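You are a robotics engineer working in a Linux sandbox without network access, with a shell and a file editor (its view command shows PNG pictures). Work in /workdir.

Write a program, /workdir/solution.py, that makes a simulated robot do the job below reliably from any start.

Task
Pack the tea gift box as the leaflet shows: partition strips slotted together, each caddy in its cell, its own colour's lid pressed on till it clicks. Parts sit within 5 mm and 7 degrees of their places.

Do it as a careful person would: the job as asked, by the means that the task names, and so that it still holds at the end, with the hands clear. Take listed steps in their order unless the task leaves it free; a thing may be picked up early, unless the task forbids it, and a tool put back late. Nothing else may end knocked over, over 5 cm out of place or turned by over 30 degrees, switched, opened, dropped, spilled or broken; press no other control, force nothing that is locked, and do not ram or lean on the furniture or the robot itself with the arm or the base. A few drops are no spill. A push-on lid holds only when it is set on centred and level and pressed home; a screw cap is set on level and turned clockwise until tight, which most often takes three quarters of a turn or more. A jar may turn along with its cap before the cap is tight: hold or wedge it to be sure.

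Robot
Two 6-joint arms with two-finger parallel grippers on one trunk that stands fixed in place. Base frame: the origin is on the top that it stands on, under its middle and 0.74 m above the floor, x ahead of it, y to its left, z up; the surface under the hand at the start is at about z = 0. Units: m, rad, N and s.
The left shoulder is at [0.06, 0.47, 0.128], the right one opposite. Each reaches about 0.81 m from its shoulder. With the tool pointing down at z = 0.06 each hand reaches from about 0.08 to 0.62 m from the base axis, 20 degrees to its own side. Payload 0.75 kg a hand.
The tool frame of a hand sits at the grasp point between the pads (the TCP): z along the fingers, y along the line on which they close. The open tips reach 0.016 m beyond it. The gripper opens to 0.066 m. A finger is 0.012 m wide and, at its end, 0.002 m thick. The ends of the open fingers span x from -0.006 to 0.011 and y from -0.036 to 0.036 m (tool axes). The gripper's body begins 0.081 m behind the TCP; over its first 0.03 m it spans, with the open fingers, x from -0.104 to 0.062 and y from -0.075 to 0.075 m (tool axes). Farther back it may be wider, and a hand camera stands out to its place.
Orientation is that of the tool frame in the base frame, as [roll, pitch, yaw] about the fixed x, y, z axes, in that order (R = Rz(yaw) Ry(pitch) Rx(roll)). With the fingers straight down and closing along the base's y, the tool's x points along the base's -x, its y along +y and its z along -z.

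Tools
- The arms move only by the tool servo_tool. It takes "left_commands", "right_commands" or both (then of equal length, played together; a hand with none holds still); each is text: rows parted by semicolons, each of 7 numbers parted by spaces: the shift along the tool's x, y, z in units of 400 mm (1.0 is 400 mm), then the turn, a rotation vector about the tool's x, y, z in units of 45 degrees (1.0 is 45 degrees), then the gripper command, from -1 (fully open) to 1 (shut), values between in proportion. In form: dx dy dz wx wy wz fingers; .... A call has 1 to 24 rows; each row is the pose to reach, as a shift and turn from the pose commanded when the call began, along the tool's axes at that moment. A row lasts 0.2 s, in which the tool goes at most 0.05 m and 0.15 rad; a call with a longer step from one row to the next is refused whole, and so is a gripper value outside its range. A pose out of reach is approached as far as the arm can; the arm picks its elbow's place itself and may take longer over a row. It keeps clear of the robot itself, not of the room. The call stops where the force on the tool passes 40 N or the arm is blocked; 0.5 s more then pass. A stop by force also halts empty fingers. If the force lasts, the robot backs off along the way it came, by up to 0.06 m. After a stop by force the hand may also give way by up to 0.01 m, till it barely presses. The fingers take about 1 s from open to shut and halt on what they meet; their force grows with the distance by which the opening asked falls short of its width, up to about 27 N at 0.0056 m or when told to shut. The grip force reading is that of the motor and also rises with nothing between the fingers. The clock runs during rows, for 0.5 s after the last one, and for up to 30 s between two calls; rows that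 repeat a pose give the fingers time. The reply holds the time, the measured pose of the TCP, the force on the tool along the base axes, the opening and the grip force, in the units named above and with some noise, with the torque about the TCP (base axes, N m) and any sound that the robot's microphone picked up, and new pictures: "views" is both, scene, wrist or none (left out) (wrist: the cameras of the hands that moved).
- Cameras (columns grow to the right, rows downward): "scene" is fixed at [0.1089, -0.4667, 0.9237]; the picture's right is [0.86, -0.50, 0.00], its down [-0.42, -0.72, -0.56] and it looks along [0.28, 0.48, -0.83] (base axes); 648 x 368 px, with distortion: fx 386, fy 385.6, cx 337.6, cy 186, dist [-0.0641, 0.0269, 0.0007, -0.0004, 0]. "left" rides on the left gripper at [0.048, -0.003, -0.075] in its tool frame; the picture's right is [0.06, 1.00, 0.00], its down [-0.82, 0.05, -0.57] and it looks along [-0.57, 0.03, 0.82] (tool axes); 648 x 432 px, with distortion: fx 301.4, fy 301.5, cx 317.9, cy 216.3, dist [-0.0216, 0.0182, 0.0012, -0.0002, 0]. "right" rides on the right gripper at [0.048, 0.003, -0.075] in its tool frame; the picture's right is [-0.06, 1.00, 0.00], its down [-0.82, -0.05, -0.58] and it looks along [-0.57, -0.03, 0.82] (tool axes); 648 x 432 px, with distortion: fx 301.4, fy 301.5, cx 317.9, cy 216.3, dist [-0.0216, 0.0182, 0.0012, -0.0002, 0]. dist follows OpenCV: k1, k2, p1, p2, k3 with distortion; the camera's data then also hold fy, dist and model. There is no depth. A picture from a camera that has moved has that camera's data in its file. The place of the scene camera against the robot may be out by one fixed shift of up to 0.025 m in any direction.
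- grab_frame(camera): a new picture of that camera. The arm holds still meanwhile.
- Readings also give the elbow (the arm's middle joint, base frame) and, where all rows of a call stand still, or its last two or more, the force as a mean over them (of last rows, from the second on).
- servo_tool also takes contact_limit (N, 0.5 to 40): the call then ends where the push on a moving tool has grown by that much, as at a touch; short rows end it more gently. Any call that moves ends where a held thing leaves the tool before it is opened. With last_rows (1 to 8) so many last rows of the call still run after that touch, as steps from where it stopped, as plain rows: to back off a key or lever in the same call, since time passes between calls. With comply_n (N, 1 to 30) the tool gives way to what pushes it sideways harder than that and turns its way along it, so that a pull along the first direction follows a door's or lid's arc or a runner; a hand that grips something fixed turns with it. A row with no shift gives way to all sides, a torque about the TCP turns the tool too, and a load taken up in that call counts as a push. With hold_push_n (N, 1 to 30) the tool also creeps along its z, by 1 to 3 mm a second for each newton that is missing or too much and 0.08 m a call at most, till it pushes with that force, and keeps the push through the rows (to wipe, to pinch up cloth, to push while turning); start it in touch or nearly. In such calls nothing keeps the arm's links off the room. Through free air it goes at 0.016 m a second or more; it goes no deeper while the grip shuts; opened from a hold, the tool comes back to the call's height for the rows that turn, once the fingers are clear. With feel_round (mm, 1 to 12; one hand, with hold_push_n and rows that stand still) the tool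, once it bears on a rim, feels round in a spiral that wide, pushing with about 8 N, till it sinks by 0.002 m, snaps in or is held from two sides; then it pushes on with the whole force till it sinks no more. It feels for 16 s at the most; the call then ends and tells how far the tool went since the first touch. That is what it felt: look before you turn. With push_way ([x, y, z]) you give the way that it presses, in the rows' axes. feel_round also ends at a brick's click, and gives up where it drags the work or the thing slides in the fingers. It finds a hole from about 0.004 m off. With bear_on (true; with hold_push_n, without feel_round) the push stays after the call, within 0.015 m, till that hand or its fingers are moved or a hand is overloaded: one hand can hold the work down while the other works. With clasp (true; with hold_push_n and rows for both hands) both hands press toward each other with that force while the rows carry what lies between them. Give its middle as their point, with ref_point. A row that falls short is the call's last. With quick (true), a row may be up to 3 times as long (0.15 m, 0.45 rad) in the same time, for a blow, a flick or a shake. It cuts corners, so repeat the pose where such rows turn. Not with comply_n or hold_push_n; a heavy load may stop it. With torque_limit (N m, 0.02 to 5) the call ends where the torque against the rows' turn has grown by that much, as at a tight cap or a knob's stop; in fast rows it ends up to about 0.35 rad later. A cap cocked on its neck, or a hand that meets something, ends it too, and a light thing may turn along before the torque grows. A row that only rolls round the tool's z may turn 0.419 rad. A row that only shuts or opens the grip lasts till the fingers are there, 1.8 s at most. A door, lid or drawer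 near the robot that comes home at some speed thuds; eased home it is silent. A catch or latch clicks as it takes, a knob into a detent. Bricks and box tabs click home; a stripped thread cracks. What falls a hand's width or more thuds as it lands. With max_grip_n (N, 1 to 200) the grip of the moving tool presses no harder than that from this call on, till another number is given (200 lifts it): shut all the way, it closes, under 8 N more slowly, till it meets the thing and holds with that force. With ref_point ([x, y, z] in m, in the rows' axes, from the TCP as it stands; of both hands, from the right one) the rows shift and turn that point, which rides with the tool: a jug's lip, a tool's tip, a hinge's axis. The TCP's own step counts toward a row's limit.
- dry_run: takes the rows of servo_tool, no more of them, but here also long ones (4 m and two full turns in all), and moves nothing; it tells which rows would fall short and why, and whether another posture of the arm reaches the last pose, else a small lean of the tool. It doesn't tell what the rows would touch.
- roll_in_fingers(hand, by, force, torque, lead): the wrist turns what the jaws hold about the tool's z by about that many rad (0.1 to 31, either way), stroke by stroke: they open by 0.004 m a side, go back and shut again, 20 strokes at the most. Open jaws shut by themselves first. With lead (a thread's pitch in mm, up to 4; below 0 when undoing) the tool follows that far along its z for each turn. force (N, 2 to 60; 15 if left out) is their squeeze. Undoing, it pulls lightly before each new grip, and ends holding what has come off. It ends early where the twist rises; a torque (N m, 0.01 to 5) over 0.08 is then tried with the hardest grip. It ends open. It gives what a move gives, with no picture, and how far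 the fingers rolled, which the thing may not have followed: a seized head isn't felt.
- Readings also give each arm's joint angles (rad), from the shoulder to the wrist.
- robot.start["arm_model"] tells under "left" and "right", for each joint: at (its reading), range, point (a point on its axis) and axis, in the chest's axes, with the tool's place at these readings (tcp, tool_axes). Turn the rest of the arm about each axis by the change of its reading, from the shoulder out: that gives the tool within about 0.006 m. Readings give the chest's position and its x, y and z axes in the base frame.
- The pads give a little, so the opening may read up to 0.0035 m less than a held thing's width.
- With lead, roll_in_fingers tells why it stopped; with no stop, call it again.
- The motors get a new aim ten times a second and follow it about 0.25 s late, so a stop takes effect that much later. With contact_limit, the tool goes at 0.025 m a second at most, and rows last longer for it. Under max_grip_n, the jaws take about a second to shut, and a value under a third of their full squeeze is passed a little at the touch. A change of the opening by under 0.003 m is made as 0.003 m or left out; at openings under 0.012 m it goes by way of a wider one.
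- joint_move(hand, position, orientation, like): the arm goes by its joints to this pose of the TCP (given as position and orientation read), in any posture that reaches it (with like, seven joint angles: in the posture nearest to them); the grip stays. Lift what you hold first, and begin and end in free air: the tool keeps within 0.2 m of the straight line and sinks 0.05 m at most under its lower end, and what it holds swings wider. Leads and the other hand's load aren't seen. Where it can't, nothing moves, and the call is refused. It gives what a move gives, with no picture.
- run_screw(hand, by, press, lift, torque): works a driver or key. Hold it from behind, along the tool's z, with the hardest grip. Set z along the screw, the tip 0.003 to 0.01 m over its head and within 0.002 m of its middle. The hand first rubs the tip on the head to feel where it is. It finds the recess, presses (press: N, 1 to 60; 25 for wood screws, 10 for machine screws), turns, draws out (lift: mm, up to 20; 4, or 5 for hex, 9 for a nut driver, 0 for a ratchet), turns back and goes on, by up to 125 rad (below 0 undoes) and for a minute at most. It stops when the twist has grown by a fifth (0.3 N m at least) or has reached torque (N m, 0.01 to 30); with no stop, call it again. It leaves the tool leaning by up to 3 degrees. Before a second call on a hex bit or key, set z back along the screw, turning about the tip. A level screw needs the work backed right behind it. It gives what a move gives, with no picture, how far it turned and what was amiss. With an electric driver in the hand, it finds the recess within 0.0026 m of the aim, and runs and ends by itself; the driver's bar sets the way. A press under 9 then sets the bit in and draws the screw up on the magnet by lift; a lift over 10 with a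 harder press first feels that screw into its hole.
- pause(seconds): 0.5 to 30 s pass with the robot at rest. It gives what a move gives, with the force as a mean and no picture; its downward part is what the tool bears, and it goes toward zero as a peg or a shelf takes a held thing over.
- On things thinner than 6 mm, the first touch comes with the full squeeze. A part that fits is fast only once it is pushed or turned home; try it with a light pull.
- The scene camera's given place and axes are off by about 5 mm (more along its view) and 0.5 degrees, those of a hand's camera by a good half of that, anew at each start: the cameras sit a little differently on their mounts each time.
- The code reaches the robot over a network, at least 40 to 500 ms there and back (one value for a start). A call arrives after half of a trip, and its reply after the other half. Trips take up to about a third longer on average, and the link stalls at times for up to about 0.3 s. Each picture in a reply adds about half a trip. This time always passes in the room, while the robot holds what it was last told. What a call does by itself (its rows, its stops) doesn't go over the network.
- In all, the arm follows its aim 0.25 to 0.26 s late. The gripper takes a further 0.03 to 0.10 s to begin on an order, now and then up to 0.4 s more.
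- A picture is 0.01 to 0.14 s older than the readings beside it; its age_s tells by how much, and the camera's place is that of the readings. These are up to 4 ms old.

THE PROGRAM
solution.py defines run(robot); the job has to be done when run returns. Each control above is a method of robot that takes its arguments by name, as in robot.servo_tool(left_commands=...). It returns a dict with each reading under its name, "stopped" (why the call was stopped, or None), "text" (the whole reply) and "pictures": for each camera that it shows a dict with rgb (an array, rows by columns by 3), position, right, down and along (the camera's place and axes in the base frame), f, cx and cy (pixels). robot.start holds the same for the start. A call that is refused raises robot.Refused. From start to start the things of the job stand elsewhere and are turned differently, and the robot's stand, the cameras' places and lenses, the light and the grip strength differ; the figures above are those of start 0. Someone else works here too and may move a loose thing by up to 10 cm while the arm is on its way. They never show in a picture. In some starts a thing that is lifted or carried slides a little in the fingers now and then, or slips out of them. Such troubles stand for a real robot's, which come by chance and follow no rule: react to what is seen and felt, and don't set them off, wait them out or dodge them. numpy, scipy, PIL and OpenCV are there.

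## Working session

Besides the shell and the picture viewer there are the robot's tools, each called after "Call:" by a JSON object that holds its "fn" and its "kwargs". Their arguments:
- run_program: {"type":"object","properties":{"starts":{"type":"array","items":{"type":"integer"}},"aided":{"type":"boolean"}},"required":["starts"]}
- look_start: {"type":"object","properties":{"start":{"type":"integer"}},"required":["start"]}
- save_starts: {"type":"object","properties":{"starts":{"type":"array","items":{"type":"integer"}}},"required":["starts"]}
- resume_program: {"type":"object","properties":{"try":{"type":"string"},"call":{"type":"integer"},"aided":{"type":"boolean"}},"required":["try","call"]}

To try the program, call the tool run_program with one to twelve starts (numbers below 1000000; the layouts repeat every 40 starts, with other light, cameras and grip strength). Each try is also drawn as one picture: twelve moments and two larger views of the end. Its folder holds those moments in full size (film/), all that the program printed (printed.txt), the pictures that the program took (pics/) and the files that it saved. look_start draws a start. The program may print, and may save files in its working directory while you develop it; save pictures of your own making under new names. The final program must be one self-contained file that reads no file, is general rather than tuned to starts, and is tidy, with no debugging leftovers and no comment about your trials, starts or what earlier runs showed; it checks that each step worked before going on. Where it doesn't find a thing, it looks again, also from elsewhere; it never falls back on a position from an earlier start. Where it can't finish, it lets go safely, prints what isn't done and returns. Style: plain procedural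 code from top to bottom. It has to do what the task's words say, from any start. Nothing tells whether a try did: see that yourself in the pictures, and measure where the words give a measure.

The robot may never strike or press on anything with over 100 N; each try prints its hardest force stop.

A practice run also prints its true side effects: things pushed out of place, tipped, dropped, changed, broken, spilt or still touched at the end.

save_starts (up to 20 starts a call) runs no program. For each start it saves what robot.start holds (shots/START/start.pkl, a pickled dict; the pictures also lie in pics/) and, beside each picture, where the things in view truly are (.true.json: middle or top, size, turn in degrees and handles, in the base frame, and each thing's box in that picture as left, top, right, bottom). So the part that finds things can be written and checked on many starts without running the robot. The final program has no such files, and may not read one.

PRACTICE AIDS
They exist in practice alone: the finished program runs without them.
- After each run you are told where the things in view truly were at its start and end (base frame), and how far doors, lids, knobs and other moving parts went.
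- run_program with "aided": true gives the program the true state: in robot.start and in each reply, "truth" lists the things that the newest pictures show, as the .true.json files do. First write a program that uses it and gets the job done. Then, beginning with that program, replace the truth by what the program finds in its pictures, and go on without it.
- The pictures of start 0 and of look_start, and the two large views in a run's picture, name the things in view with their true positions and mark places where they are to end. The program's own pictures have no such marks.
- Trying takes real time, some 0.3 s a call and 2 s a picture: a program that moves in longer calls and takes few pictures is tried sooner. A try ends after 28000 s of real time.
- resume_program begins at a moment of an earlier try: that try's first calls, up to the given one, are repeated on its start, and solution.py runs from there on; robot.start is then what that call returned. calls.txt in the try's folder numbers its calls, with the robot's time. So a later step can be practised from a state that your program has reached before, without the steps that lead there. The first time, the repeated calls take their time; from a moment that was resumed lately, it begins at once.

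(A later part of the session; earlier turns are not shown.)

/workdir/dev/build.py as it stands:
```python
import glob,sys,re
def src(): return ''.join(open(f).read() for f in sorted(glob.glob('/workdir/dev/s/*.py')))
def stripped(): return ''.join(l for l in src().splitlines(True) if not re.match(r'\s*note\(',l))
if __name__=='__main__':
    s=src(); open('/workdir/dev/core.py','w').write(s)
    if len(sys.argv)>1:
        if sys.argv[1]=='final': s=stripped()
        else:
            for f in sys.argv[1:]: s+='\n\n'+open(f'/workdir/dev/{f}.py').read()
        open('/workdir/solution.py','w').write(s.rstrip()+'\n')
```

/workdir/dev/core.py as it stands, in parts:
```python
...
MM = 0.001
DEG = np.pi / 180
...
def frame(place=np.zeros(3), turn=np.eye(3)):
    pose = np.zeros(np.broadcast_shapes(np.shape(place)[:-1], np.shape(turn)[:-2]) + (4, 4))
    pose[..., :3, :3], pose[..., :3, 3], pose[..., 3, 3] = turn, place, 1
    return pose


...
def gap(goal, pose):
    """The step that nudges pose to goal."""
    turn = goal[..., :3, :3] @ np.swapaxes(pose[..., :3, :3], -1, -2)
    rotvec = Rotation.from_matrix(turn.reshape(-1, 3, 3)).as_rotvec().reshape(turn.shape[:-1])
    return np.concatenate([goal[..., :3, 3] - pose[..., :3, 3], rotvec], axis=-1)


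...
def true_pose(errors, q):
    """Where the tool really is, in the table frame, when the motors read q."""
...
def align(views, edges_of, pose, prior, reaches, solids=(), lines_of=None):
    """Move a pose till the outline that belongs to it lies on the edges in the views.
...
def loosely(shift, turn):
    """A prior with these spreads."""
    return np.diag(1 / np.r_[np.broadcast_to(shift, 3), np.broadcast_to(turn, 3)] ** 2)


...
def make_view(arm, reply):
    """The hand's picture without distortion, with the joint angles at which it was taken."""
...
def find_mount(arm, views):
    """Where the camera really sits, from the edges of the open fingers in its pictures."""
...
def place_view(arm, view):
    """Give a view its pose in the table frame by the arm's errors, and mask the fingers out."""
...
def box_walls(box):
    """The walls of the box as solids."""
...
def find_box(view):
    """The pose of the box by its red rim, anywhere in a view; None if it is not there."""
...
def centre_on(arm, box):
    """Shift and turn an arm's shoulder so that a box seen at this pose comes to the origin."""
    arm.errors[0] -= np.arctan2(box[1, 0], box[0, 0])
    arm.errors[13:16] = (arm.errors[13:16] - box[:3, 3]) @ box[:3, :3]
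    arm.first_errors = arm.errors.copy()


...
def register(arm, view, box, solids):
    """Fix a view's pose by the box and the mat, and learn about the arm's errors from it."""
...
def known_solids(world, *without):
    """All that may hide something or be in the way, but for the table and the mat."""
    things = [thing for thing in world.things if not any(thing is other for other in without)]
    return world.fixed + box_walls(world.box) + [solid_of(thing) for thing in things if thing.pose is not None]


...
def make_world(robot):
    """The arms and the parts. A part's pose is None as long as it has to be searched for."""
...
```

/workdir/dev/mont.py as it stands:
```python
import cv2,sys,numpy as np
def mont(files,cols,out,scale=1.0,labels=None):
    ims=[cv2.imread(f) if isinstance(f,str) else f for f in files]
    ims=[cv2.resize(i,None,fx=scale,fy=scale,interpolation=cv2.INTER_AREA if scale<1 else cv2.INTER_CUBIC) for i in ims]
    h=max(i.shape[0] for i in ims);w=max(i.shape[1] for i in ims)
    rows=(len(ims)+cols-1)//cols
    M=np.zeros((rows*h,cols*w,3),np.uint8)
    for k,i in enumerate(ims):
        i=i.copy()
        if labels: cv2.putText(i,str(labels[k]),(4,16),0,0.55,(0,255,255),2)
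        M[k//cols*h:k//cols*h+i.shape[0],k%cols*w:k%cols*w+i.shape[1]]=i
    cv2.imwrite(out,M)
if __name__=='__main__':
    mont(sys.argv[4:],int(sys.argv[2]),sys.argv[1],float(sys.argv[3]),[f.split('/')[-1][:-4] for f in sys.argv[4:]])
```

View /workdir/tmp/m1.png

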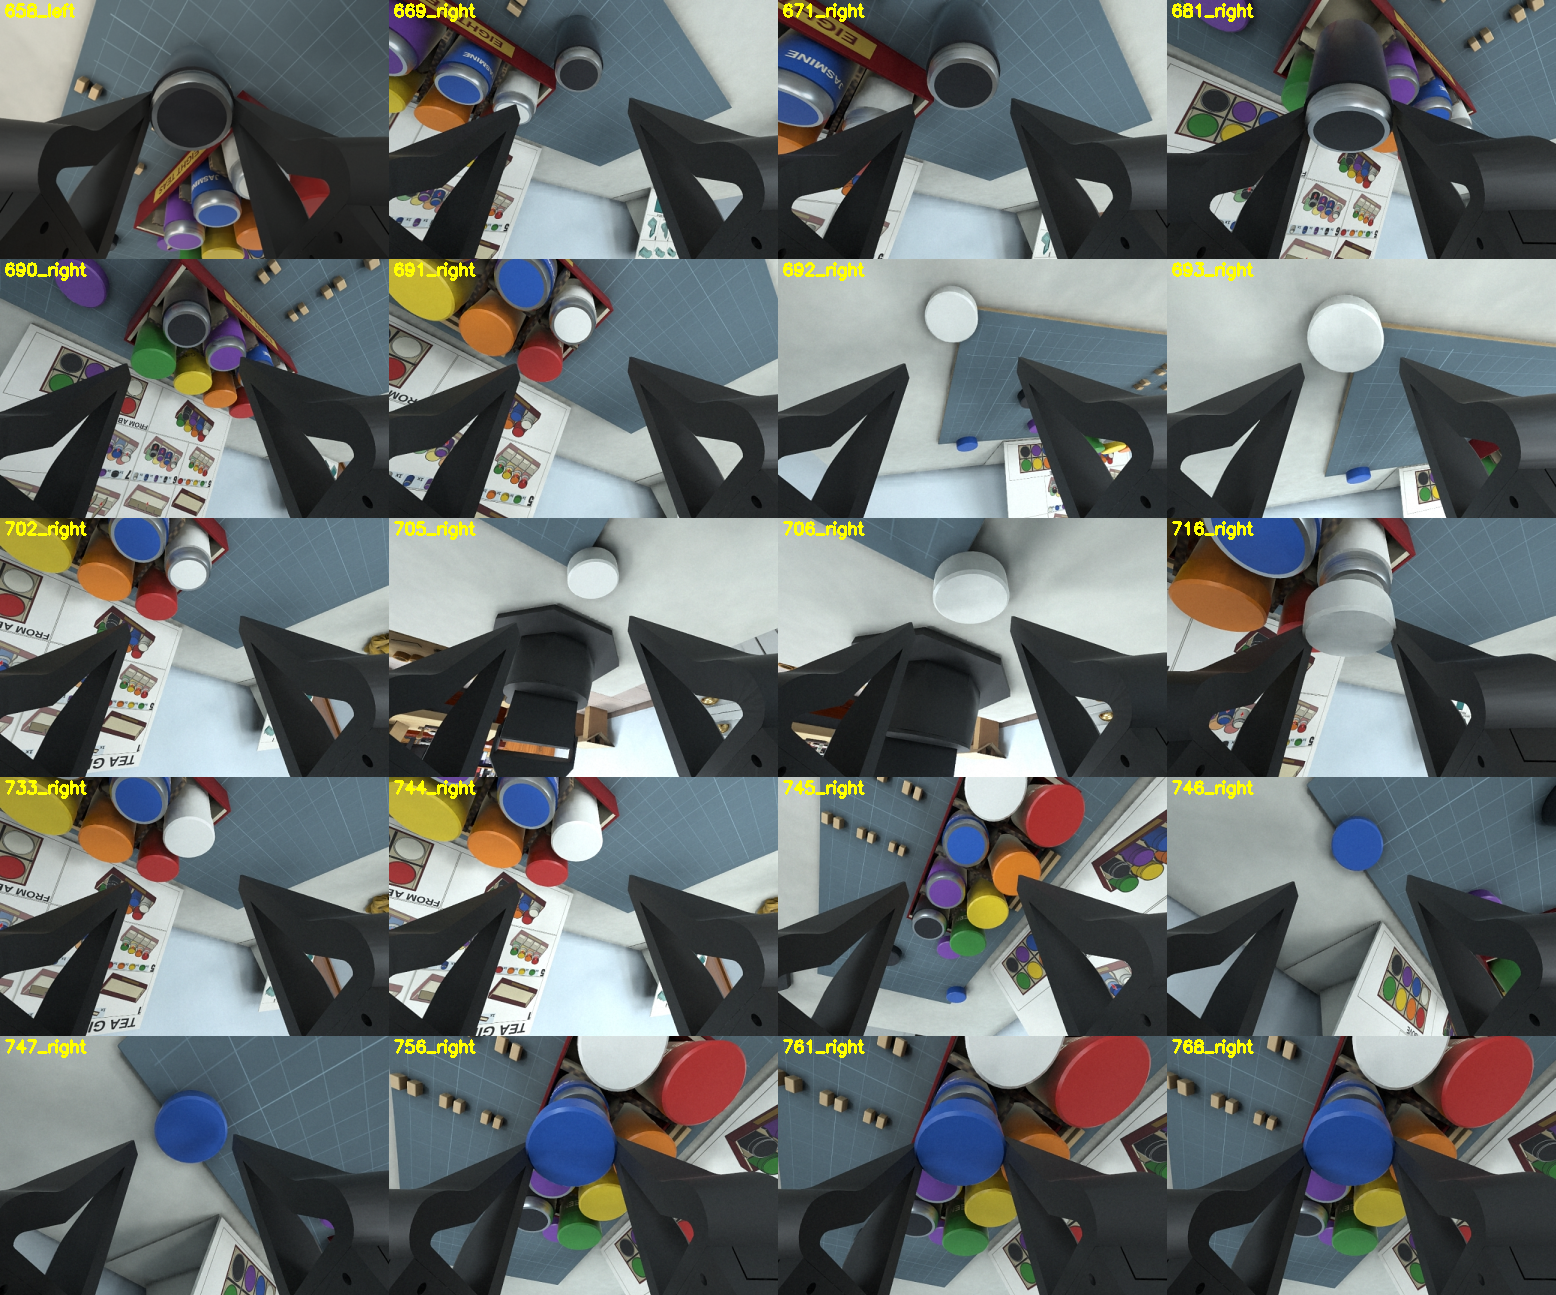

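View /workdir/tmp/m2.png

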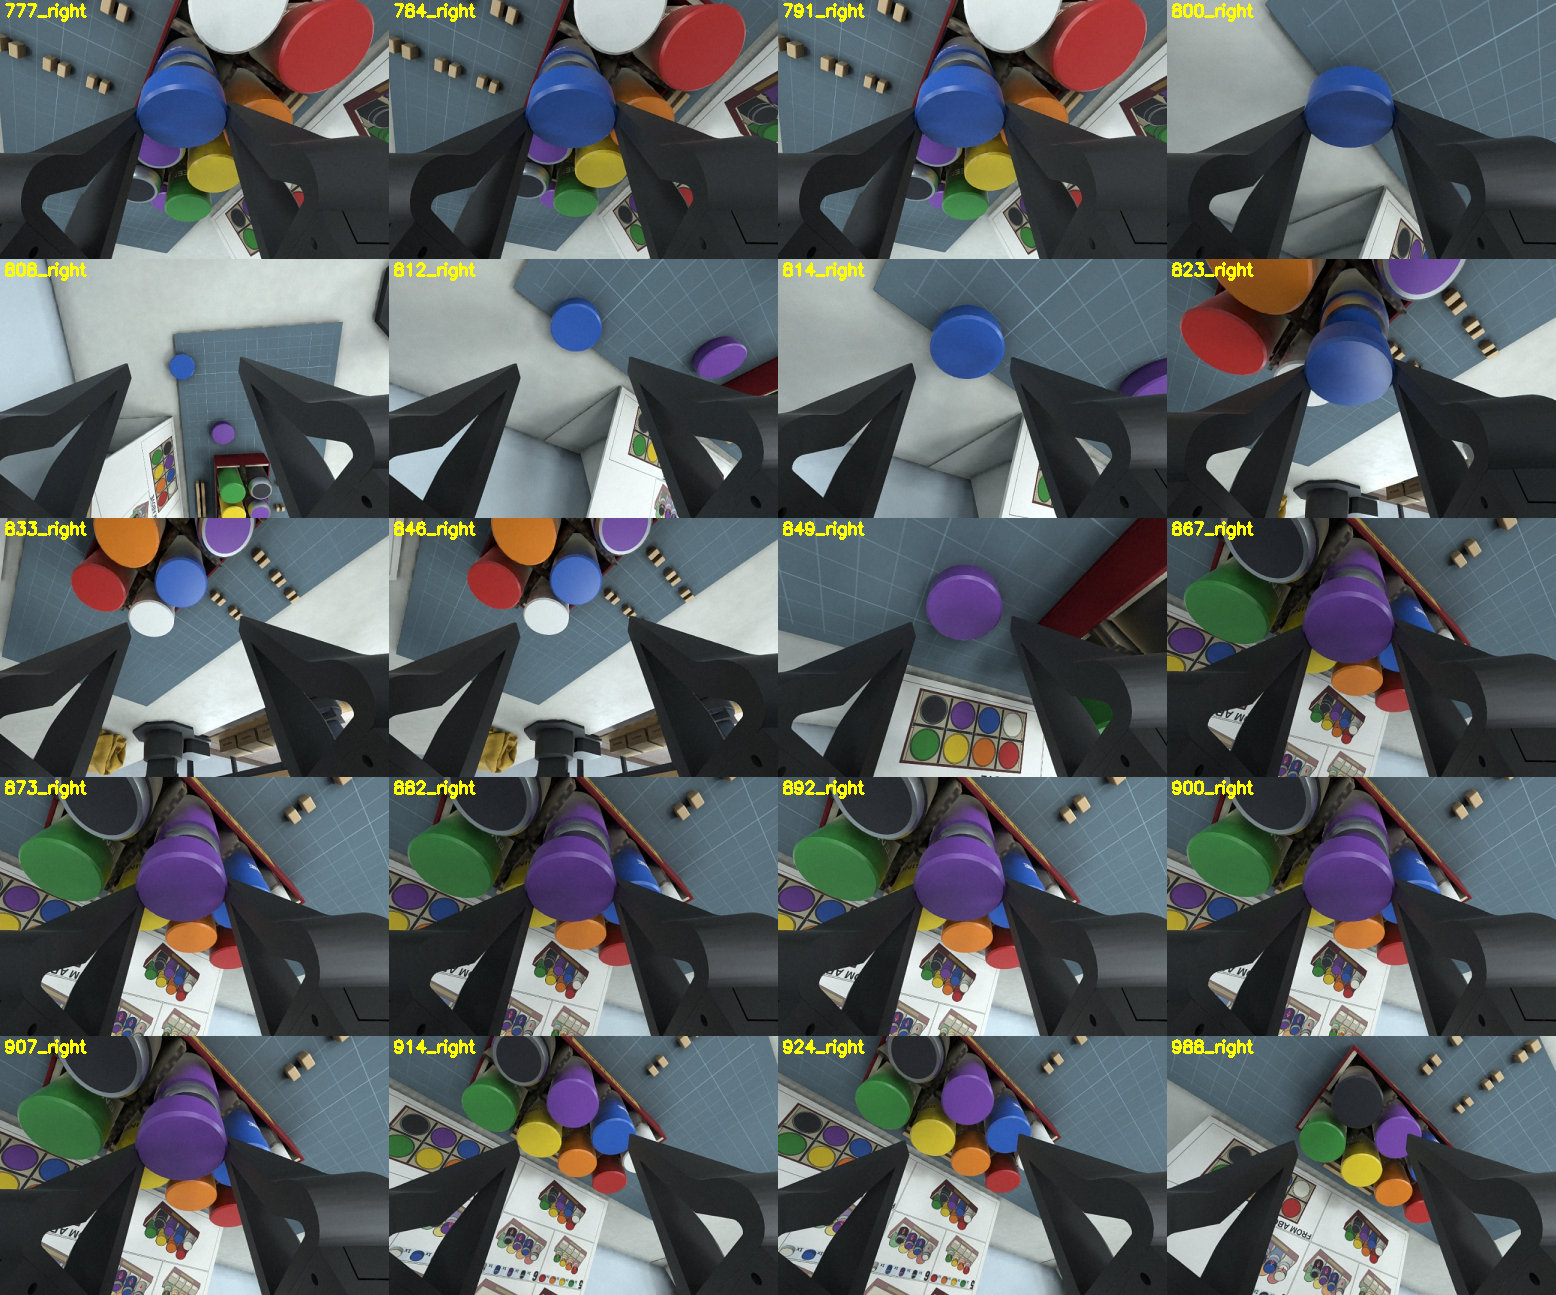

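```bash
cd /workdir/dev; cat > t_box.py <<'EOF'
"""follow the box through a try's saved pictures, with the mat alone as reference"""
import core,sys,glob,json,pickle; from core import *
from PIL import Image
core.note=lambda *a:None
np.set_printoptions(linewidth=200,suppress=True,precision=1)
d=f'/workdir/runs/{sys.argv[1]}/pics'; name=sys.argv[2]; lo=int(sys.argv[3])
ref=pickle.load(open(glob.glob('/workdir/runs/028_start*/w00.pkl')[0],'rb'))[0]
nom={a.name:a.nominal_mount for a in ref.arms}[name]
class R: start={f'{h}_{k}':v for h,s in (('left',1),('right',-1)) for k,v in (('position',[.32,.148*s,.23]),('orientation',[np.pi,0,np.pi]))}
world=make_world(R); arm=[a for a in world.arms if a.name==name][0]
def load(f,width=.066):
    p=json.load(open(f[:-4]+'.json')); p['rgb']=np.array(Image.open(f).convert('RGB'))
    cam=frame(np.array(p['position']),Rotation.from_matrix(np.transpose([p['right'],p['down'],p['along']])).as_matrix()); t=cam@inv(nom)
    return make_view(arm,{'pictures':{name:p},name+'_position':t[:3,3],name+'_orientation':Rotation.from_matrix(t[:3,:3]).as_euler('xyz'),name+'_gripper_width':width,'time':int(f.split('/')[-1][:-4].split('_')[0])})
F=sorted(glob.glob(f'{d}/*_{name}.png'),key=lambda f:int(f.split('/')[-1].split('_')[0])); F=[f for f in F if not f.split('/')[-1].startswith('000')]
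views=[load(f) for f in F[:13]]
find_mount(arm,views[:4]); place_view(arm,views[0]); centre_on(arm,find_box(views[0]))
for v in views[:1]+views+views: register(arm,v,world.box,known_solids(world))
box=np.eye(4); full=core.box_outline; core.learn_errors0=core.learn_errors
for f in F[13:]:
    v=load(f,.046); place_view(arm,v)
    near=norm(v.camera[:2,3])<.2
    cans=[(box@frame([0,0,.05]),np.array([.052,.108,.04]),False)]
    core.box_outline=lambda eye:np.zeros((0,12))
    ok=register(arm,v,box,cans); core.box_outline=full
    if ok and near:
        fit=align([v],full,box,loosely([4*MM,4*MM,.01*MM],[1e-4,1e-4,DEG]),(16,11,7,5,3,2),box_walls(box))
        if fit.count>25 and fit.share>.4: box=fit.pose
        if v.time>=lo: print(v.time,fit.count,round(fit.share,2),gap(fit.pose,np.eye(4))[[0,1,5]]/[MM,MM,DEG],'bias',gap(v.camera@inv(arm.mount),true_pose(arm.errors,v.q))[:3]/MM)
EOF
python t_box.py 029_start2003 right 300
```

```text
302 196 0.24 [ 6.7 -2.1  0.1] bias [0.6 0.  1.2]
312 176 0.39 [ 5.9 -2.2 -0.2] bias [0.4 0.3 0.9]
313 97 0.35 [ 6.3 -3.3 -0.1] bias [ 0.1 -0.1  0.7]
327 83 0.31 [ 6.  -3.2 -0.1] bias [ 0.5 -0.2  0.2]
339 83 0.3 [ 5.8 -3.  -0.1] bias [ 0.4 -0.2  0.1]
352 87 0.3 [ 6.5 -3.2 -0.2] bias [ 0.2 -0.2  0.1]
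360 87 0.3 [ 5.8 -3.1 -0.3] bias [ 0.3 -0.2  0.1]
372 79 0.25 [ 6.  -2.9 -0.2] bias [ 0.1 -0.2 -0. ]
378 87 0.31 [ 5.8 -3.1 -0.3] bias [ 0.3 -0.1  0. ]
390 100 0.35 [ 6.6 -3.1 -0.3] bias [-0.2 -0.   0.3]
402 97 0.31 [ 6.6 -3.  -0.3] bias [-0.2 -0.   0.3]
403 141 0.36 [ 6.5 -3.1 -0.4] bias [-0.   0.2  0.6]
413 113 0.34 [ 6.8 -2.6 -0.3] bias [ 0.2 -0.2  0.3]
424 134 0.38 [ 6.7 -3.  -0.4] bias [-0.5 -0.2  0.4]
435 123 0.41 [ 7.  -2.9 -0.4] bias [-0.5 -0.1  0.3]
436 158 0.34 [ 7.3 -1.9 -0.4] bias [0.1 0.1 0.2]
448 121 0.28 [ 7.4 -1.7 -0.4] bias [ 0.5 -0.4  0.5]
456 157 0.36 [ 7.3 -1.9 -0.4] bias [0.1 0.2 0.2]
472 156 0.37 [ 7.2 -1.9 -0.4] bias [-0.  -0.   0.3]
473 192 0.33 [ 6.9 -1.8 -0.4] bias [-0.6 -0.1  0.4]
487 175 0.23 [ 6.8 -1.7 -0.4] bias [-0.1 -0.2  0.6]
493 174 0.23 [ 6.8 -1.7 -0.4] bias [-0.1 -0.4  0.8]
503 174 0.23 [ 7.  -1.8 -0.4] bias [-0.1 -0.3  0.8]
508 172 0.24 [ 7.  -1.8 -0.4] bias [-0.1 -0.3  0.8]
513 173 0.23 [ 7.1 -1.6 -0.3] bias [ 0.  -0.3  0.7]
525 173 0.23 [ 7.2 -1.5 -0.3] bias [-0.1 -0.3  0.7]
532 194 0.32 [ 7.2 -1.7 -0.3] bias [-0.8  0.3 -0.1]
544 186 0.33 [ 7.2 -1.7 -0.3] bias [-0.3  0.1  0.5]
623 108 0.75 [ 7.4 -2.7 -0.3] bias [-0.8 -0.7 -0.9]
624 89 0.57 [ 7.4 -2.7 -0.3] bias [-0.3 -1.3 -1.1]
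635 210 0.42 [ 7.1 -1.2 -0.3] bias [ 0.  -0.2  0.2]
645 235 0.5 [ 7.3 -1.8 -0.3] bias [-0.4 -0.   0.4]
669 146 0.6 [ 7.5 -2.7 -0.3] bias [-0.7 -0.8 -0.8]
671 87 0.56 [ 7.4 -2.9 -0.3] bias [-0.1 -1.1 -1.1]
681 210 0.55 [ 7.2 -1.6 -0.3] bias [-0.  -0.4  1. ]
690 235 0.66 [ 7.5 -1.9 -0.2] bias [-0.2  0.   0.8]
691 107 0.4 [ 8.  -2.7 -0.1] bias [-1.3 -1.  -1.2]
702 147 0.27 [ 7.5 -2.8 -0.3] bias [-0.5 -0.5 -0. ]
716 124 0.19 [ 7.5 -2.8 -0.2] bias [ 0.2 -1.  -0.1]
733 149 0.25 [ 7.5 -3.  -0.3] bias [-0.5 -0.3 -0.1]
744 156 0.27 [ 7.6 -3.1 -0.3] bias [-0.6 -0.4 -0.1]
745 180 0.29 [ 7.8 -2.6 -0.2] bias [-0.2  0.1 -0.1]
756 144 0.15 [ 7.9 -0.8 -0.1] bias [-1.4  0.6 -0.1]
761 165 0.15 [ 8.  -2.  -0.1] bias [-1.5  0.3 -0.3]
768 165 0.15 [ 7.9 -1.9 -0.1] bias [-1.4  0.3 -0.2]
777 166 0.15 [ 7.9 -2.2 -0.3] bias [-1.3  0.4 -0.4]
784 168 0.14 [ 7.9 -0.4 -0.2] bias [-1.1  0.5 -0.2]
791 165 0.15 [ 8.  -2.3 -0.2] bias [-1.   0.2 -0.3]
811 146 0.17 [ 8.2 -2.5 -0.2] bias [-1.8 -0.1 -0.1]
823 115 0.1 [ 9.4 -2.5  0.5] bias [-1.   0.1 -0.5]
833 139 0.18 [ 8.3 -2.5 -0.2] bias [-1.8 -0.1 -0.1]
846 144 0.18 [ 8.4 -2.4 -0.2] bias [-1.7 -0.1 -0.1]
847 138 0.51 [ 8.6 -1.6 -0.1] bias [-1.6  0.6 -0.1]
867 188 0.44 [ 8.6 -1.2  0.1] bias [-1.2  0.3 -0.1]
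873 197 0.42 [ 8.7 -1.2  0.1] bias [-1.1  0.4 -0.2]
882 201 0.42 [ 8.7 -1.1  0.1] bias [-1.   0.5 -0.1]
892 198 0.41 [ 8.9 -1.   0.1] bias [-1.2  0.3 -0.1]
900 201 0.42 [ 8.8 -0.9  0. ] bias [-1.1  0.4 -0.1]
907 200 0.42 [ 9.  -1.   0.1] bias [-1.1  0.5 -0. ]
914 227 0.47 [ 8.9 -1.4 -0.1] bias [-1.8  0.5  0.1]
924 233 0.47 [ 8.9 -1.8 -0.2] bias [-1.7  0.4  0.1]
925 228 0.58 [ 8.9 -1.8 -0.4] bias [-2.2  0.5  0.4]
936 192 0.55 [ 8.8 -1.7 -0.4] bias [-2.2  0.   0.6]
941 188 0.54 [ 8.9 -1.6 -0.5] bias [-2.4 -0.2  0.3]
946 191 0.55 [ 9.  -1.6 -0.4] bias [-2.3  0.2  0.4]
955 191 0.55 [ 9.  -1.7 -0.4] bias [-2.3  0.1  0.2]
962 193 0.55 [ 9.  -1.5 -0.4] bias [-2.1 -0.   0.6]
969 191 0.55 [ 9.1 -1.6 -0.4] bias [-2.3  0.2  0.5]
979 232 0.58 [ 9.1 -1.6 -0.4] bias [-2.2  0.2  0.4]
988 234 0.59 [ 9.1 -1.6 -0.3] bias [-2.2  0.5  0.4]
```

```bash
cd /workdir/dev; python t_box.py 029_start2003 right 0 | awk '$1<303' ; echo; python t_box.py 029_start2003 left 0 | awk '$1<330'; ls /workdir/runs/029_start2003/pics | grep png | sed 's/.png//' | sort -n | awk -F_ '$1>60 && $1<305' | tr '\n' ' '
```

```text
44 65 0.66 [-2.2  0.  -0.2] bias [-0.2 -0.1 -0. ]
46 87 0.47 [-2.3  0.  -0.2] bias [-0.1 -0.2 -0.1]
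72 147 0.78 [ 3.7  0.4 -0.2] bias [ 0.5 -0.1 -0.2]
73 86 0.67 [ 4.7  0.6 -0.3] bias [ 1.1 -0.3 -0.7]
74 109 0.57 [ 4.8  0.5 -0.4] bias [ 1.7 -0.4 -0.8]
84 176 0.79 [ 5.1  0.6 -0.2] bias [ 0.6 -0.2  0.1]
94 244 0.97 [ 2.8 -3.  -0.4] bias [0.2 0.1 0.1]
132 26 1.0 [ 4.3 -3.  -0.6] bias [ 0.6 -0.2 -0.8]
134 36 1.0 [ 4.3 -3.  -0.7] bias [ 1.  -0.6 -0.4]
143 211 0.71 [ 4.1 -1.1 -0.6] bias [ 0.6 -0.5  0.5]
153 148 0.86 [ 5.9 -2.8 -0.1] bias [ 0.3 -0.   0.2]
199 103 0.22 [ 5.6 -2.8  0.1] bias [ 0.6 -0.1  0.1]
216 120 0.49 [ 6.4 -3.2 -0.1] bias [ 0.7 -0.3  0.7]
238 83 0.77 [ 6.7 -3.5 -0.1] bias [ 0.1 -0.2 -0.5]
239 71 0.69 [ 6.7 -3.7 -0. ] bias [ 0.7 -0.7 -0.5]
256 167 0.23 [ 6.6  2.  -0.2] bias [ 0.5 -0.1  0.8]
268 176 0.33 [ 6.6 -3.4 -0. ] bias [0.3 0.  0.8]
291 116 0.58 [ 6.8 -3.5 -0. ] bias [-0.1 -0.3 -0.5]
292 73 0.68 [ 6.8 -3.6  0. ] bias [ 0.5 -0.7 -0.6]
302 196 0.24 [ 6.7 -2.1  0.1] bias [0.6 0.  1.2]

97 42 0.9 [ 2.8 -0.  -0.5] bias [ 0.1  0.2 -0. ]
98 44 0.86 [ 3.  -0.  -0.3] bias [-0.   0.1 -0.1]
130 143 0.96 [ 4.3 -2.  -0.7] bias [ 0.1  0.1 -0.1]
166 138 0.57 [ 5.7 -3.6 -0.1] bias [-0.1  0.2  0. ]
178 225 0.62 [ 5.6 -3.6 -0.1] bias [-0.1 -0.1 -0.1]
229 123 0.73 [ 6.7 -4.5 -0. ] bias [ 0.1 -0.1 -0.1]
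283 207 0.59 [ 6.7 -4.5  0.1] bias [-0.  -0.1 -0.3]
072_right 073_right 074_right 084_right 094_right 097_left 098_left 108_left 115_left 130_left 132_right 134_right 143_right 153_right 155_left 156_left 166_left 178_left 182_right 183_right 199_right 216_right 219_left 220_left 229_left 238_right 239_right 256_right 268_right 270_left 271_left 283_left 291_right 292_right 302_right 
```

```bash
cd /workdir/runs/029_start2003/pics; ls | grep png | sed 's/.png//' | sort -n | awk -F_ '$1>10 && $1<75' | tr '\n' ' '; python /workdir/dev/mont.py /workdir/tmp/m1.png 3 0.8 $(ls *.png | sort -n | awk -F_ '$1>42 && $1<135' | grep -v -E "^(097|098|073)" | head -12)
```

```text
011_left 012_left 014_left 016_left 017_left 018_left 019_left 021_left 022_left 025_right 026_right 028_right 029_right 030_right 032_right 033_right 035_right 036_right 037_right 038_right 040_right 041_right 044_right 046_right 060_right 072_right 073_right 074_right 
```

View /workdir/tmp/m1.png

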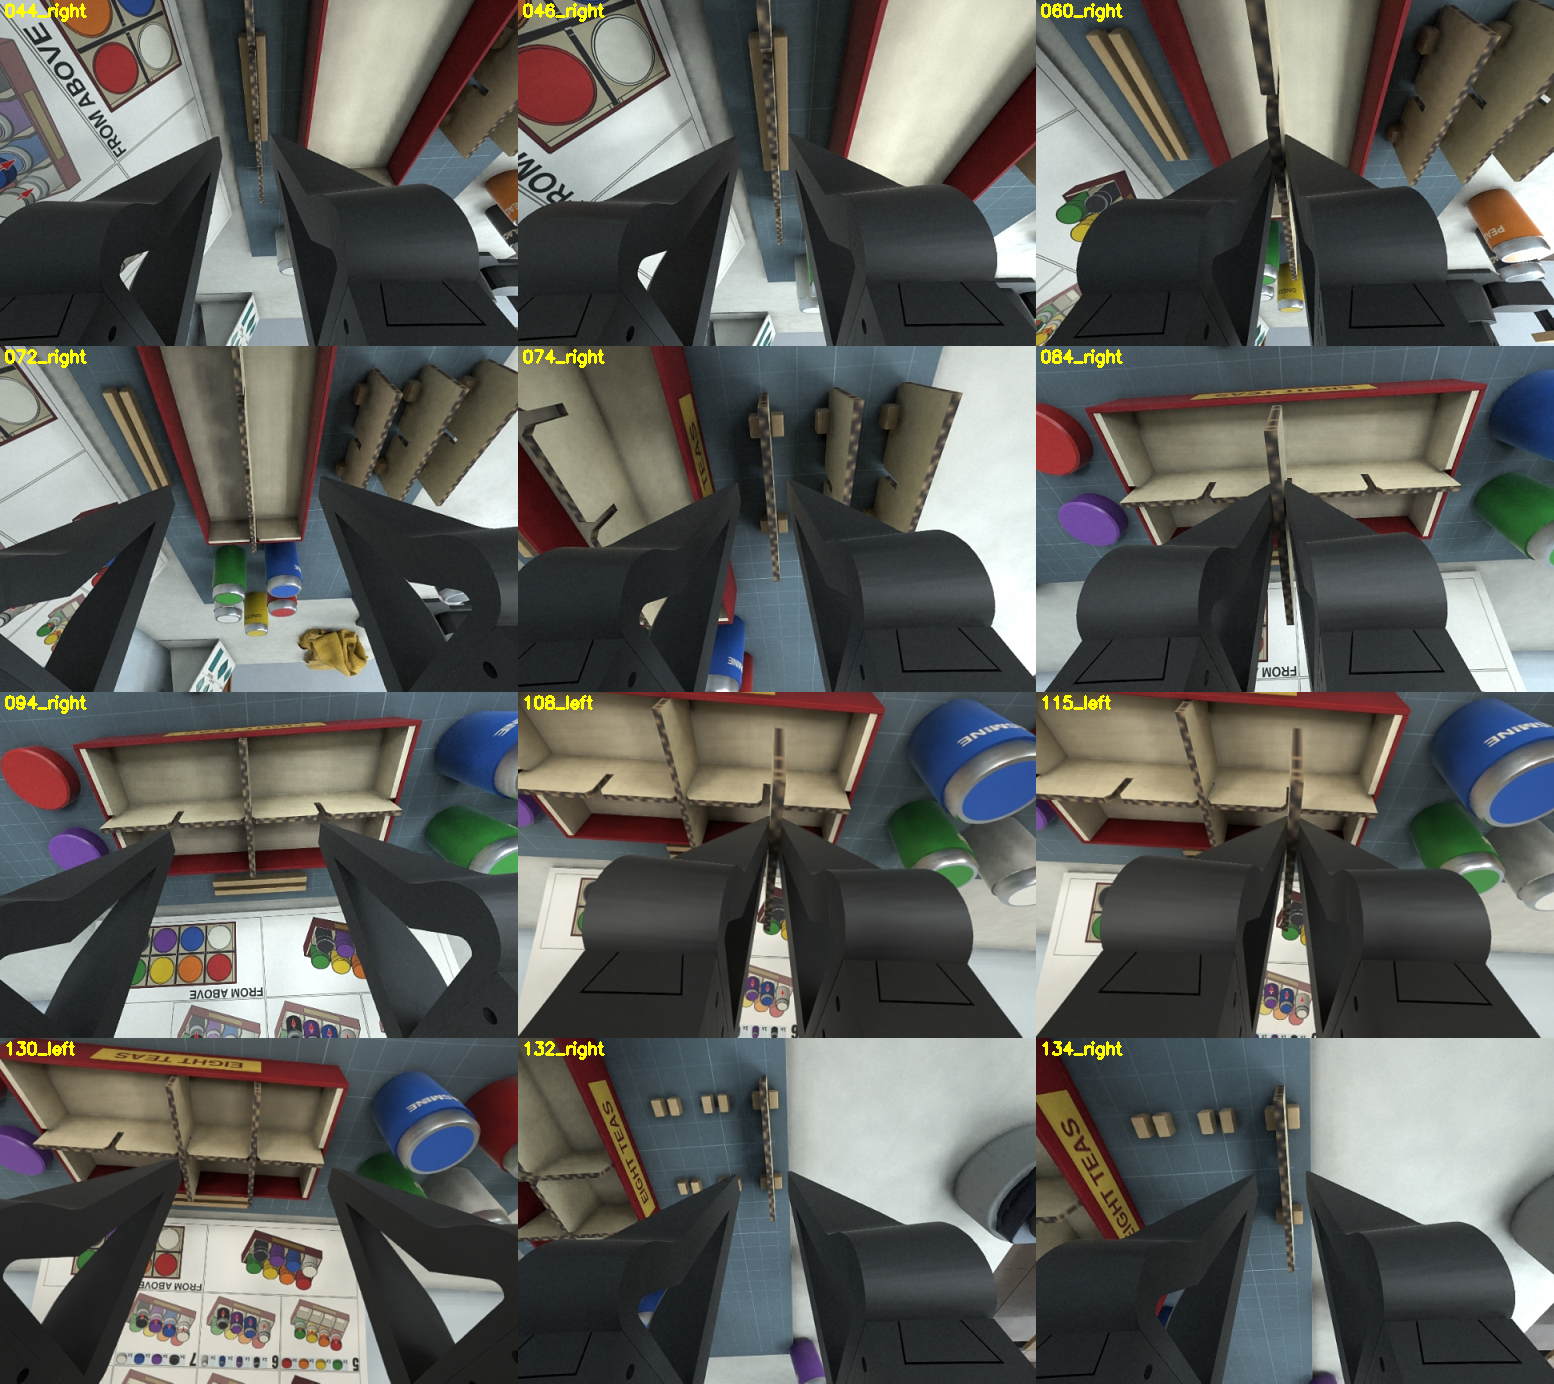

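```bash
cd /workdir/dev; cp /workdir/solution.py final_029.py; python build.py x_dev; cat lg.py st.py rec.py
```

```text
import sys,re,glob
d=glob.glob(f'/workdir/runs/{sys.argv[1]}')[0]
for l in open(d+'/log.txt'):
    m=re.match(r'\[(\d+)\] (\w+)',l)
    if m and int(sys.argv[2])<=int(m.group(1))<=int(sys.argv[3]) and m.group(2) not in ('GRIP','box')+tuple(sys.argv[4:]): print(re.sub(' +',' ',l.rstrip())[:170])
import sys,glob,re
for d in sorted(glob.glob(f'/workdir/runs/{sys.argv[1]}_start*'),key=lambda d:int(d.split('start')[-1])):
    try: T=open(d+'/log.txt').read().split('\n')
    except Exception: continue
    ev=[];cur=''
    for l in T:
        m=re.match(r'\[(\d+)\] (\w+) ?(.*)',l)
        if not m: continue
        k,w,rest=m.groups()
        if w=='STEP': p=rest.split(); cur=p[0]+':'+(p[1][0]+p[2][:3])
        elif w=='TROUBLE': ev.append(f'{cur}@{k} {rest[:28]}')
        elif w=='JAM': ev.append(f'{cur}@{k} J{float(rest):.0f}')
        elif w=='STOP': ev.append(f'{cur}@{k} STOP'+(' left' if 'left the' in rest else ' force' if 'force' in rest else ' reach' if 'reach' in rest else rest[:50]))
        elif w in('moved','gone','SLID','FIX','CRASH'): ev.append(f'{cur}@{k} {w} {rest[:14]}')
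        elif w=='DONE': ev.append(f'DONE {k} {rest}')
    ev=[e for i,e in enumerate(ev) if not i or re.sub(r'@\d+','',e)!=re.sub(r'@\d+','',ev[i-1])]
    print(d.split('/')[-1],'|',' | '.join(ev), '' if ev and ev[-1].startswith('DONE') else '| LAST '+cur)
import pickle,traceback
class Rec:
    def __init__(s,robot):
        s.r=robot; s.Refused=robot.Refused; s.start=robot.start; s.f=open('rec.pkl','wb'); s.n=0; s.dump('start',{},robot.start)
    def dump(s,name,kw,r):
        r=dict(r)
        if r.get('pictures'): r['pictures']={k:{a:b for a,b in v.items() if a!='rgb'} for k,v in r['pictures'].items()}
        pickle.dump((name,kw,r),s.f); s.f.flush()
    def __getattr__(s,name):
        def f(**kw):
            r=getattr(s.r,name)(**kw); s.n+=1; s.dump(name,kw,r); return r
        return f
def load(run):
    import glob,cv2,json,numpy as np
    d=glob.glob(f'/workdir/runs/{run}*')[0] if '/' not in run else run
    f=open(d+'/rec.pkl','rb'); L=[]
    while True:
        try: L.append(pickle.load(f))
        except Exception: break
    files={c:sorted(glob.glob(d+f'/pics/*_{c}.png')) for c in ('left','right','scene')}
    for k,(n,kw,r) in enumerate(L):
        for c,p in (r.get('pictures') or {}).items():
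            if files[c]: p['file']=files[c].pop(0)
    return L
def withrgb(r):
    import cv2
    r=dict(r)
    if r.get('pictures'): r['pictures']={c:{**p,'rgb':cv2.imread(p['file'])[:,:,::-1].copy()} for c,p in r['pictures'].items() if 'file' in p}
    return r
```

Call:
{"fn": "run_program", "kwargs": {"starts": [2003], "aided": true}}

```text
start 2003: the program ran to its end; ended at 1152 s after 573 calls; force stops 4, the hardest at 47 N; side effects: none; picture: runs/030_start2003/film.png
truly, at the start (base frame, m): long partition strip middle [0.497, -0.05, 0.031], turned -90.0 degrees; short partition strip middle [0.234, -0.05, 0.031], turned -90.0 degrees; short partition strip middle [0.272, -0.05, 0.031], turned -90.0 degrees; short partition strip middle [0.31, -0.05, 0.031], turned -90.0 degrees; tea caddy middle [0.372, 0.196, 0.043], turned -102.0 degrees; tea caddy middle [0.166, 0.11, 0.035], turned 90.0 degrees; tea caddy middle [0.416, 0.298, 0.043], turned 17.0 degrees; tea caddy middle [0.444, 0.136, 0.043], turned -148.0 degrees; tea caddy middle [0.456, 0.215, 0.043], turned 138.0 degrees; tea caddy middle [0.372, 0.12, 0.043], turned -78.0 degrees; tea caddy middle [0.195, 0.31, 0.039], turned 109.0 degrees; tea caddy middle [0.115, 0.187, 0.035], turned 81.0 degrees; red caddy lid middle [0.372, -0.22, 0.016], turned -90.0 degrees; orange caddy lid middle [0.199, -0.275, 0.013], turned 118.0 degrees; yellow caddy lid middle [0.197, -0.356, 0.012], turned 15.0 degrees; green caddy lid middle [0.378, -0.417, 0.016], turned 156.0 degrees
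truly, at the end (base frame, m): long partition strip middle [0.394, -0.117, 0.035], turned -87.0 degrees; short partition strip middle [0.397, -0.171, 0.035], turned 173.0 degrees; short partition strip middle [0.392, -0.063, 0.035], turned -11.0 degrees; short partition strip middle [0.394, -0.117, 0.035], turned 168.0 degrees; tea caddy middle [0.419, -0.04, 0.047], turned -91.0 degrees; tea caddy middle [0.419, -0.097, 0.047], turned 106.0 degrees; tea caddy middle [0.424, -0.149, 0.047], turned 36.0 degrees; tea caddy middle [0.427, -0.199, 0.047], turned -148.0 degrees; tea caddy middle [0.457, 0.216, 0.043], turned 138.0 degrees; tea caddy middle [0.373, 0.121, 0.043], turned -78.0 degrees; tea caddy middle [0.195, 0.31, 0.039], turned 110.0 degrees; tea caddy middle [0.115, 0.187, 0.035], turned 81.0 degrees; red caddy lid middle [0.364, -0.193, 0.036], turned -130.0 degrees; orange caddy lid middle [0.199, -0.275, 0.012], turned 118.0 degrees; yellow caddy lid middle [0.198, -0.356, 0.012], turned 15.0 degrees; green caddy lid middle [0.38, -0.416, 0.016], turned 156.0 degrees
yellow caddy: it is not where it was
red lid: it does not go in
red lid: row 9 steps farther than a row can; nothing moved
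red lid: the red lid was not found
red lid: the red lid was not found
red lid: the red lid was not found
red lid: the red lid was not found
```

```bash
cd /workdir/dev; python st.py 030; grep -v -E "GRIP|found|search" /workdir/runs/030_start2003/log.txt | awk -F'[][]' '$2<175' | sed 's/  */ /g' | cut -c1-150
```

```text
030_start2003 | 5:cora@150 moved caddy black 0. | 6:cyel@194 it is not where it was | 8:lred@311 J11 | 8:lred@318 J13 | 8:lred@328 J12 | 8:lred@352 J10 | 8:lred@353 it does not go in | 8:lred@392 J9 | 8:lred@426 J8 | 8:lred@437 J7 | 8:lred@448 row 9 steps farther than a r | 8:lred@451 STOP force | 8:lred@463 moved caddy white 0. | 8:lred@463 gone lid purple 0.0 | 8:lred@472 moved lid white 0.75 | 8:lred@481 moved caddy white 0. | 8:lred@481 moved caddy black 0. | 8:lred@486 the red lid was not found | 8:lred@491 moved lid orange 0.6 | 8:lred@491 moved lid black 0.55 | 8:lred@495 moved caddy white 0. | 8:lred@495 moved lid orange 0.6 | 8:lred@495 moved lid black 0.81 | 8:lred@509 moved caddy white 0. | 8:lred@514 the red lid was not found | 8:lred@519 moved lid orange 0.6 | 8:lred@519 moved lid black 0.55 | 8:lred@523 moved lid orange 0.6 | 8:lred@523 moved lid black 0.79 | 8:lred@542 the red lid was not found | 8:lred@547 moved lid orange 0.6 | 8:lred@547 moved lid yellow 0.6 | 8:lred@547 moved lid black 0.59 | 8:lred@551 moved lid orange 0.6 | 8:lred@551 moved lid yellow 0.6 | 8:lred@551 moved lid black 0.77 | 8:lred@570 the red lid was not found | 8:lred@570 CRASH not done | LAST 8:lred
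[18] calibrated left 13
[32] calibrated right 13
[32] leaflet 0.668 redorayelgrewhiblupurbla -0.00075
[32] STEP 0 long strip card t 78.3 cpu 19.3
[32] plan long strip card right (97,-26,58 h90 l15 r-0) (-0,-26,62 h90 l15 r0)
[33] look True [ 1.1 -0.2 0.3 -0.1 0. -0.1]
[33] box 121 0.793 [-0. -0. 0.1]
[33] sight [ 1.1 -0.2 0.3] 0 0 0.689 [0. 0. 0. 0. 0. 0.]
[34] look True [ 1.3 -0.3 0.3 -0.1 0. -0.1]
[34] box 58 0.776 [ 0. -0. -0.]
[34] sight [ 1.3 -0.3 0.3] 0 0 0.7 [0. 0. 0. 0. 0. 0.]
[37] hover 2 [ 0.3 -0.2 1.1 -0. -0.1 0. ] [-0.9 0.7 1.6 0.1 -0.1 0.1]
[40] down [ 0.6 -0.5 -0. -0.1 -0.1 0.5] 3.6 [ 0.6 0.1 -0.5]
[41] width 0.0028 32.7
[44] droop -2.5 -1 0.2731711
[44] look True [ 0.8 -0.3 0.4 -0. -0.1 -0. ]
[44] box 101 0.891 [ 0. -0. 0.]
[49] hover 4 [-0.5 0.2 0.8 0.2 0.1 0. ] [ 1.3 -1.2 1.2 -0. 0.2 -0.1]
[53] down [ 0. -0.5 0.1 0.1 -0. 0. ] 10.6 [ 0.9 -1.7 -1.3]
[56] look False [ 0. 0. 0. -0. -0. 0.]
[56] sight [0. 0. 0.] 0 0 0.729 [ 3. 0. -0. 0. 0. 0.]
[56] STEP 1 short strip card t 127 cpu 19.9
[56] plan short strip card right (-90,-19,57 h90 l0 r0) (-19,-0,62 h0 l0 r0)
[57] look True [ 0.1 -0.2 -0.8 -0.3 -0. -0.1]
[57] box 49 1 [3.5 0. 0.2]
[57] sight [ 0.1 -0.2 -0.8] 0 0 0.609 [ 0.5 -0. -0. 0. 0. 0. ]
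[58] look True [ 0.4 -0.5 -1. -0.3 -0.1 -0.1]
[58] box 51 1 [3.5 0. 0.2]
[58] sight [ 0.4 -0.5 -1. ] 0 0 0.644 [-0.5 0. 0. 0. 0. 0. ]
[60] hover 1 [ 0. -0.2 1.2 0.1 -0.1 -0.2] [ 0.4 -1.5 0.4 0. 0. -0.2]
[62] down [-0.3 0.1 -0.4 -0.2 -0. 0.2] 4.4 [ 0.2 -0.8 -0.5]
[63] width 0.0028 32.3
[66] droop 9.5 -0.5 0.0893901
[66] look True [ 0.3 -0.5 -0.4 -0.1 -0.2 -0.1]
[66] box 187 0.995 [3.5 1.9 0.1]
[68] hover 1 [-0. 0.2 1.6 0.4 0. 0. ] [ 0.1 -1.1 0.6 0. -0. -0.1]
[72] down [ 0.9 0.2 0.3 -0.2 -0.1 0.4] 4.3 [ 0.8 -0.9 -0.6]
[75] look True [-1. -0. -0.2 -0. -0.2 -0.1]
[75] box 251 0.968 [ 3.6 -0.2 0.2]
[75] sight [-1. -0. -0.2] 0 0 0.348 [ 0. -1.5 -0. 0. 0. 0. ]
[75] STEP 2 short strip card t 156 cpu 20.5
[75] plan short strip card left (-128,22,58 h-90 l15 r0) (-19,54,62 h0 l15 r0)
[77] look True [-0.4 -0.1 -0.5 0. -0. 0.1]
[77] box 48 0.979 [ 4. -0.2 0.2]
[77] sight [-0.4 -0.1 -0.5] 0 0 0.661 [0. 0. 0. 0. 0. 0.]
[78] look True [ 0.3 -0.2 -0.6 -0. 0. 0.1]
[78] box 41 1 [ 4.3 -0.2 0.4]
[78] sight [ 0.3 -0.2 -0.6] 0 0 0.685 [0.5 0. 0. 0. 0. 0. ]
[80] hover 1 [ 0. 0.2 -0.5 -0.1 -0.1 -0.1] [-0.9 -0.5 -0.3 0.1 -0. -0.1]
[82] down [1.2 0.7 1.3 0.2 0.1 0.5] 5.8 [ 0.2 0.5 -0.1]
[83] width 0.0028 31.8
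[86] droop -0.75 0.5 0.6642385
[86] look True [-0.5 0.4 0.1 -0. -0.1 -0. ]
[86] box 106 0.925 [ 4.3 -0.4 0.2]
[88] hover 1 [ 0.3 -0.3 -0.2 0. -0.1 -0.1] [ 1.3 0.3 -0.4 0.1 -0.1 -0.1]
[92] down [-0.5 -0.8 -0.2 -0.2 0.2 -0.1] 4.7 [ 0.1 0. -1.2]
[95] look True [-1.3 0.2 0. -0.1 0. 0.1]
[95] box 249 0.9 [ 4.3 -0.3 0.1]
[95] sight [-1.3 0.2 0. ] 0 0 0.461 [0. 1. 0. 0. 0. 0.]
[95] STEP 3 short strip card t 190 cpu 21
[95] plan short strip card right (-166,-19,58 h90 l0 r0) (-15,-54,62 h0 l-0 r0)
[97] look True [-0.2 -0.1 -1.6 -0.2 0.2 -0.1]
[97] box 29 1 [ 5. -0.3 -0.1]
[97] sight [-0.2 -0.1 -1.6] 0 0 0.646 [0. 0. 0. 0. 0. 0.]
[98] look True [ 0.6 -0.3 -1.1 -0.1 0. -0.1]
[98] box 12 1 [ 5.2 -0.3 0.1]
[98] sight [ 0.6 -0.3 -1.1] 0 0 0.682 [ 0.5 0. -0. 0. 0. 0. ]
[106] hover 7 [-0.5 0.2 0.2 -0. 0. 0.5] [-0.7 -0.4 -0.4 -0.1 -0. 0.2]
[108] down [-0.2 0.3 0.2 0.2 0.1 -0.3] 5.2 [-1.1 0.1 -0.8]
[109] width 0.0028 31.8
[112] droop 12.8 1 0.1849317
[112] look True [-0.4 -0.4 0.7 0. -0.2 0.1]
[112] box 166 0.994 [4.4 0.1 0.2]
[115] hover 2 [ 0.4 0. 0.5 -0.2 0. -0. ] [ 1.2 -1.3 -0.4 -0.4 0.2 -0.2]
[119] down [ 0.3 0.1 0.1 -0. -0.1 -0.3] 7.8 [ 1.9 -1.7 -1.3]
[122] look True [-0.8 1. 1. -0.1 -0. 0.3]
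[122] box 191 0.942 [ 5.1 -0.5 0.7]
[122] sight [-0.8 1. 1. ] 0 0 0.38 [ 0. -1.5 -0. 0. 0. 0. ]
[122] STEP 4 caddy red t 230 cpu 21.6
[122] plan caddy red left (-26,245,76 h-30 l10 r0) (32,79,80 h-74 l10 r-0)
[124] look True [ 0.2 0.3 0.7 0.1 -0.1 0. ]
[124] sight [0.2 0.3 0.7] 120 1 0.889 [-0. -0. -0. -0.2 -0. 0. ]
[125] look True [ 0.3 0.1 0.5 0.1 -0. 0. ]
[125] sight [0.3 0.1 0.5] 120 1 0.69 [-0. 0.1 0.1 0. 0. 0. ]
[128] hover 2 [ 0.3 -0. 0.6 -0. -0. 0. ] [0.2 1.2 0.6 0. 0. 0.1]
[131] down [-1.1 -0.9 0.1 -0.3 -0. -0.5] 4.6 [-1.4 0.3 -0.2]
[132] width 0.0448 31.9
[135] grip 116 0.897 0.897 [-0.3 0.1 0.3 0.2 0.1 -0. ] [-0.4 0.2 0.4 0.2 0.1 -0. ]
[135] look True [ 0.1 0.2 -0.1 0.1 -0.1 0. ]
[135] box 90 0.789 [ 6.8 -2.3 0.3]
[139] hover 3 [ 0.6 0. 1. 0.1 -0.3 -0.1] [ 1. 0.9 2.7 -0.2 -0.3 0.1]
[145] down [-1. -0.7 -1. -0. 0.4 -0.1] 4.9 [0.2 0.4 0. ]
[148] look True [ 0.1 -0.2 0.1 -0. -0. -0. ]
[148] box 174 0.793 [ 6.8 -2.3 0.3]
[148] sight [ 0.1 -0.2 0.1] 107 0.897 0.787 [ 1.4 1.1 -0.2 0. 0.2 -0. ]
[148] STEP 5 caddy orange t 265 cpu 22.4
[148] plan caddy orange right (-234,161,68 h90 l19 r0) (34,25,81 h90 l20 r0)
[150] look True [-0.1 -0. -0.8 -0.1 0.2 0.1]
[150] sight [-0.1 -0. -0.8] 120 0.917 0.815 [-1. 1.7 0.6 0.8 0.1 -0.1]
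[150] moved caddy black 0.412 [-1.7 3.1 0.1 -0.2 -0.1 0.1]
[151] look True [ 0.1 0. -0.9 -0.1 0.2 0. ]
[151] sight [ 0.1 0. -0.9] 107 0.907 0.795 [ 0.1 -0.8 0.6 -0.2 0. -0.1]
[156] hover 4 [-0.1 0. -0.1 0. 0. 0.1] [-0.7 1.8 4. 0.6 -0.1 -0. ]
[160] down [ 0.7 0.4 0.2 -0.1 0.1 -0.1] 2.3 [ 0.7 -0.2 -0. ]
[161] width 0.0444 32.1
[164] grip 112 0.125 0.143 [-0.3 -0.1 -0.2 0. -0. -0. ] [-0.4 -0.1 -0.6 0. -0.7 -0. ]
[164] look True [ 0.2 -0.2 0.1 -0.1 -0.1 -0. ]
[164] box 45 0.644 [ 6.9 -2.3 0.4]
[166] hover 1 [-0.4 0.1 2.2 0.1 -0. 0.1] [-0.9 0.4 2.8 0.3 -0. 0.1]
[171] down [ 0.7 -0.3 -0.4 -0.2 0.3 -0.1] 3.8 [ 1.3 -0.5 0.2]
[174] look True [0.5 0. 0.4 0. 0. 0. ]
[174] box 64 0.891 [ 6.4 -2. 0.3]
[174] sight [0.5 0. 0.4] 95 0.874 0.755 [ 2.5 -1.8 -0.4 -0. 0.2 0. ]
[174] STEP 6 caddy yellow t 304 cpu 23.3
[174] plan caddy yellow left (19,347,75 h-15 l0 r0) (-98,97,75 h-60 l-0 r0)
```

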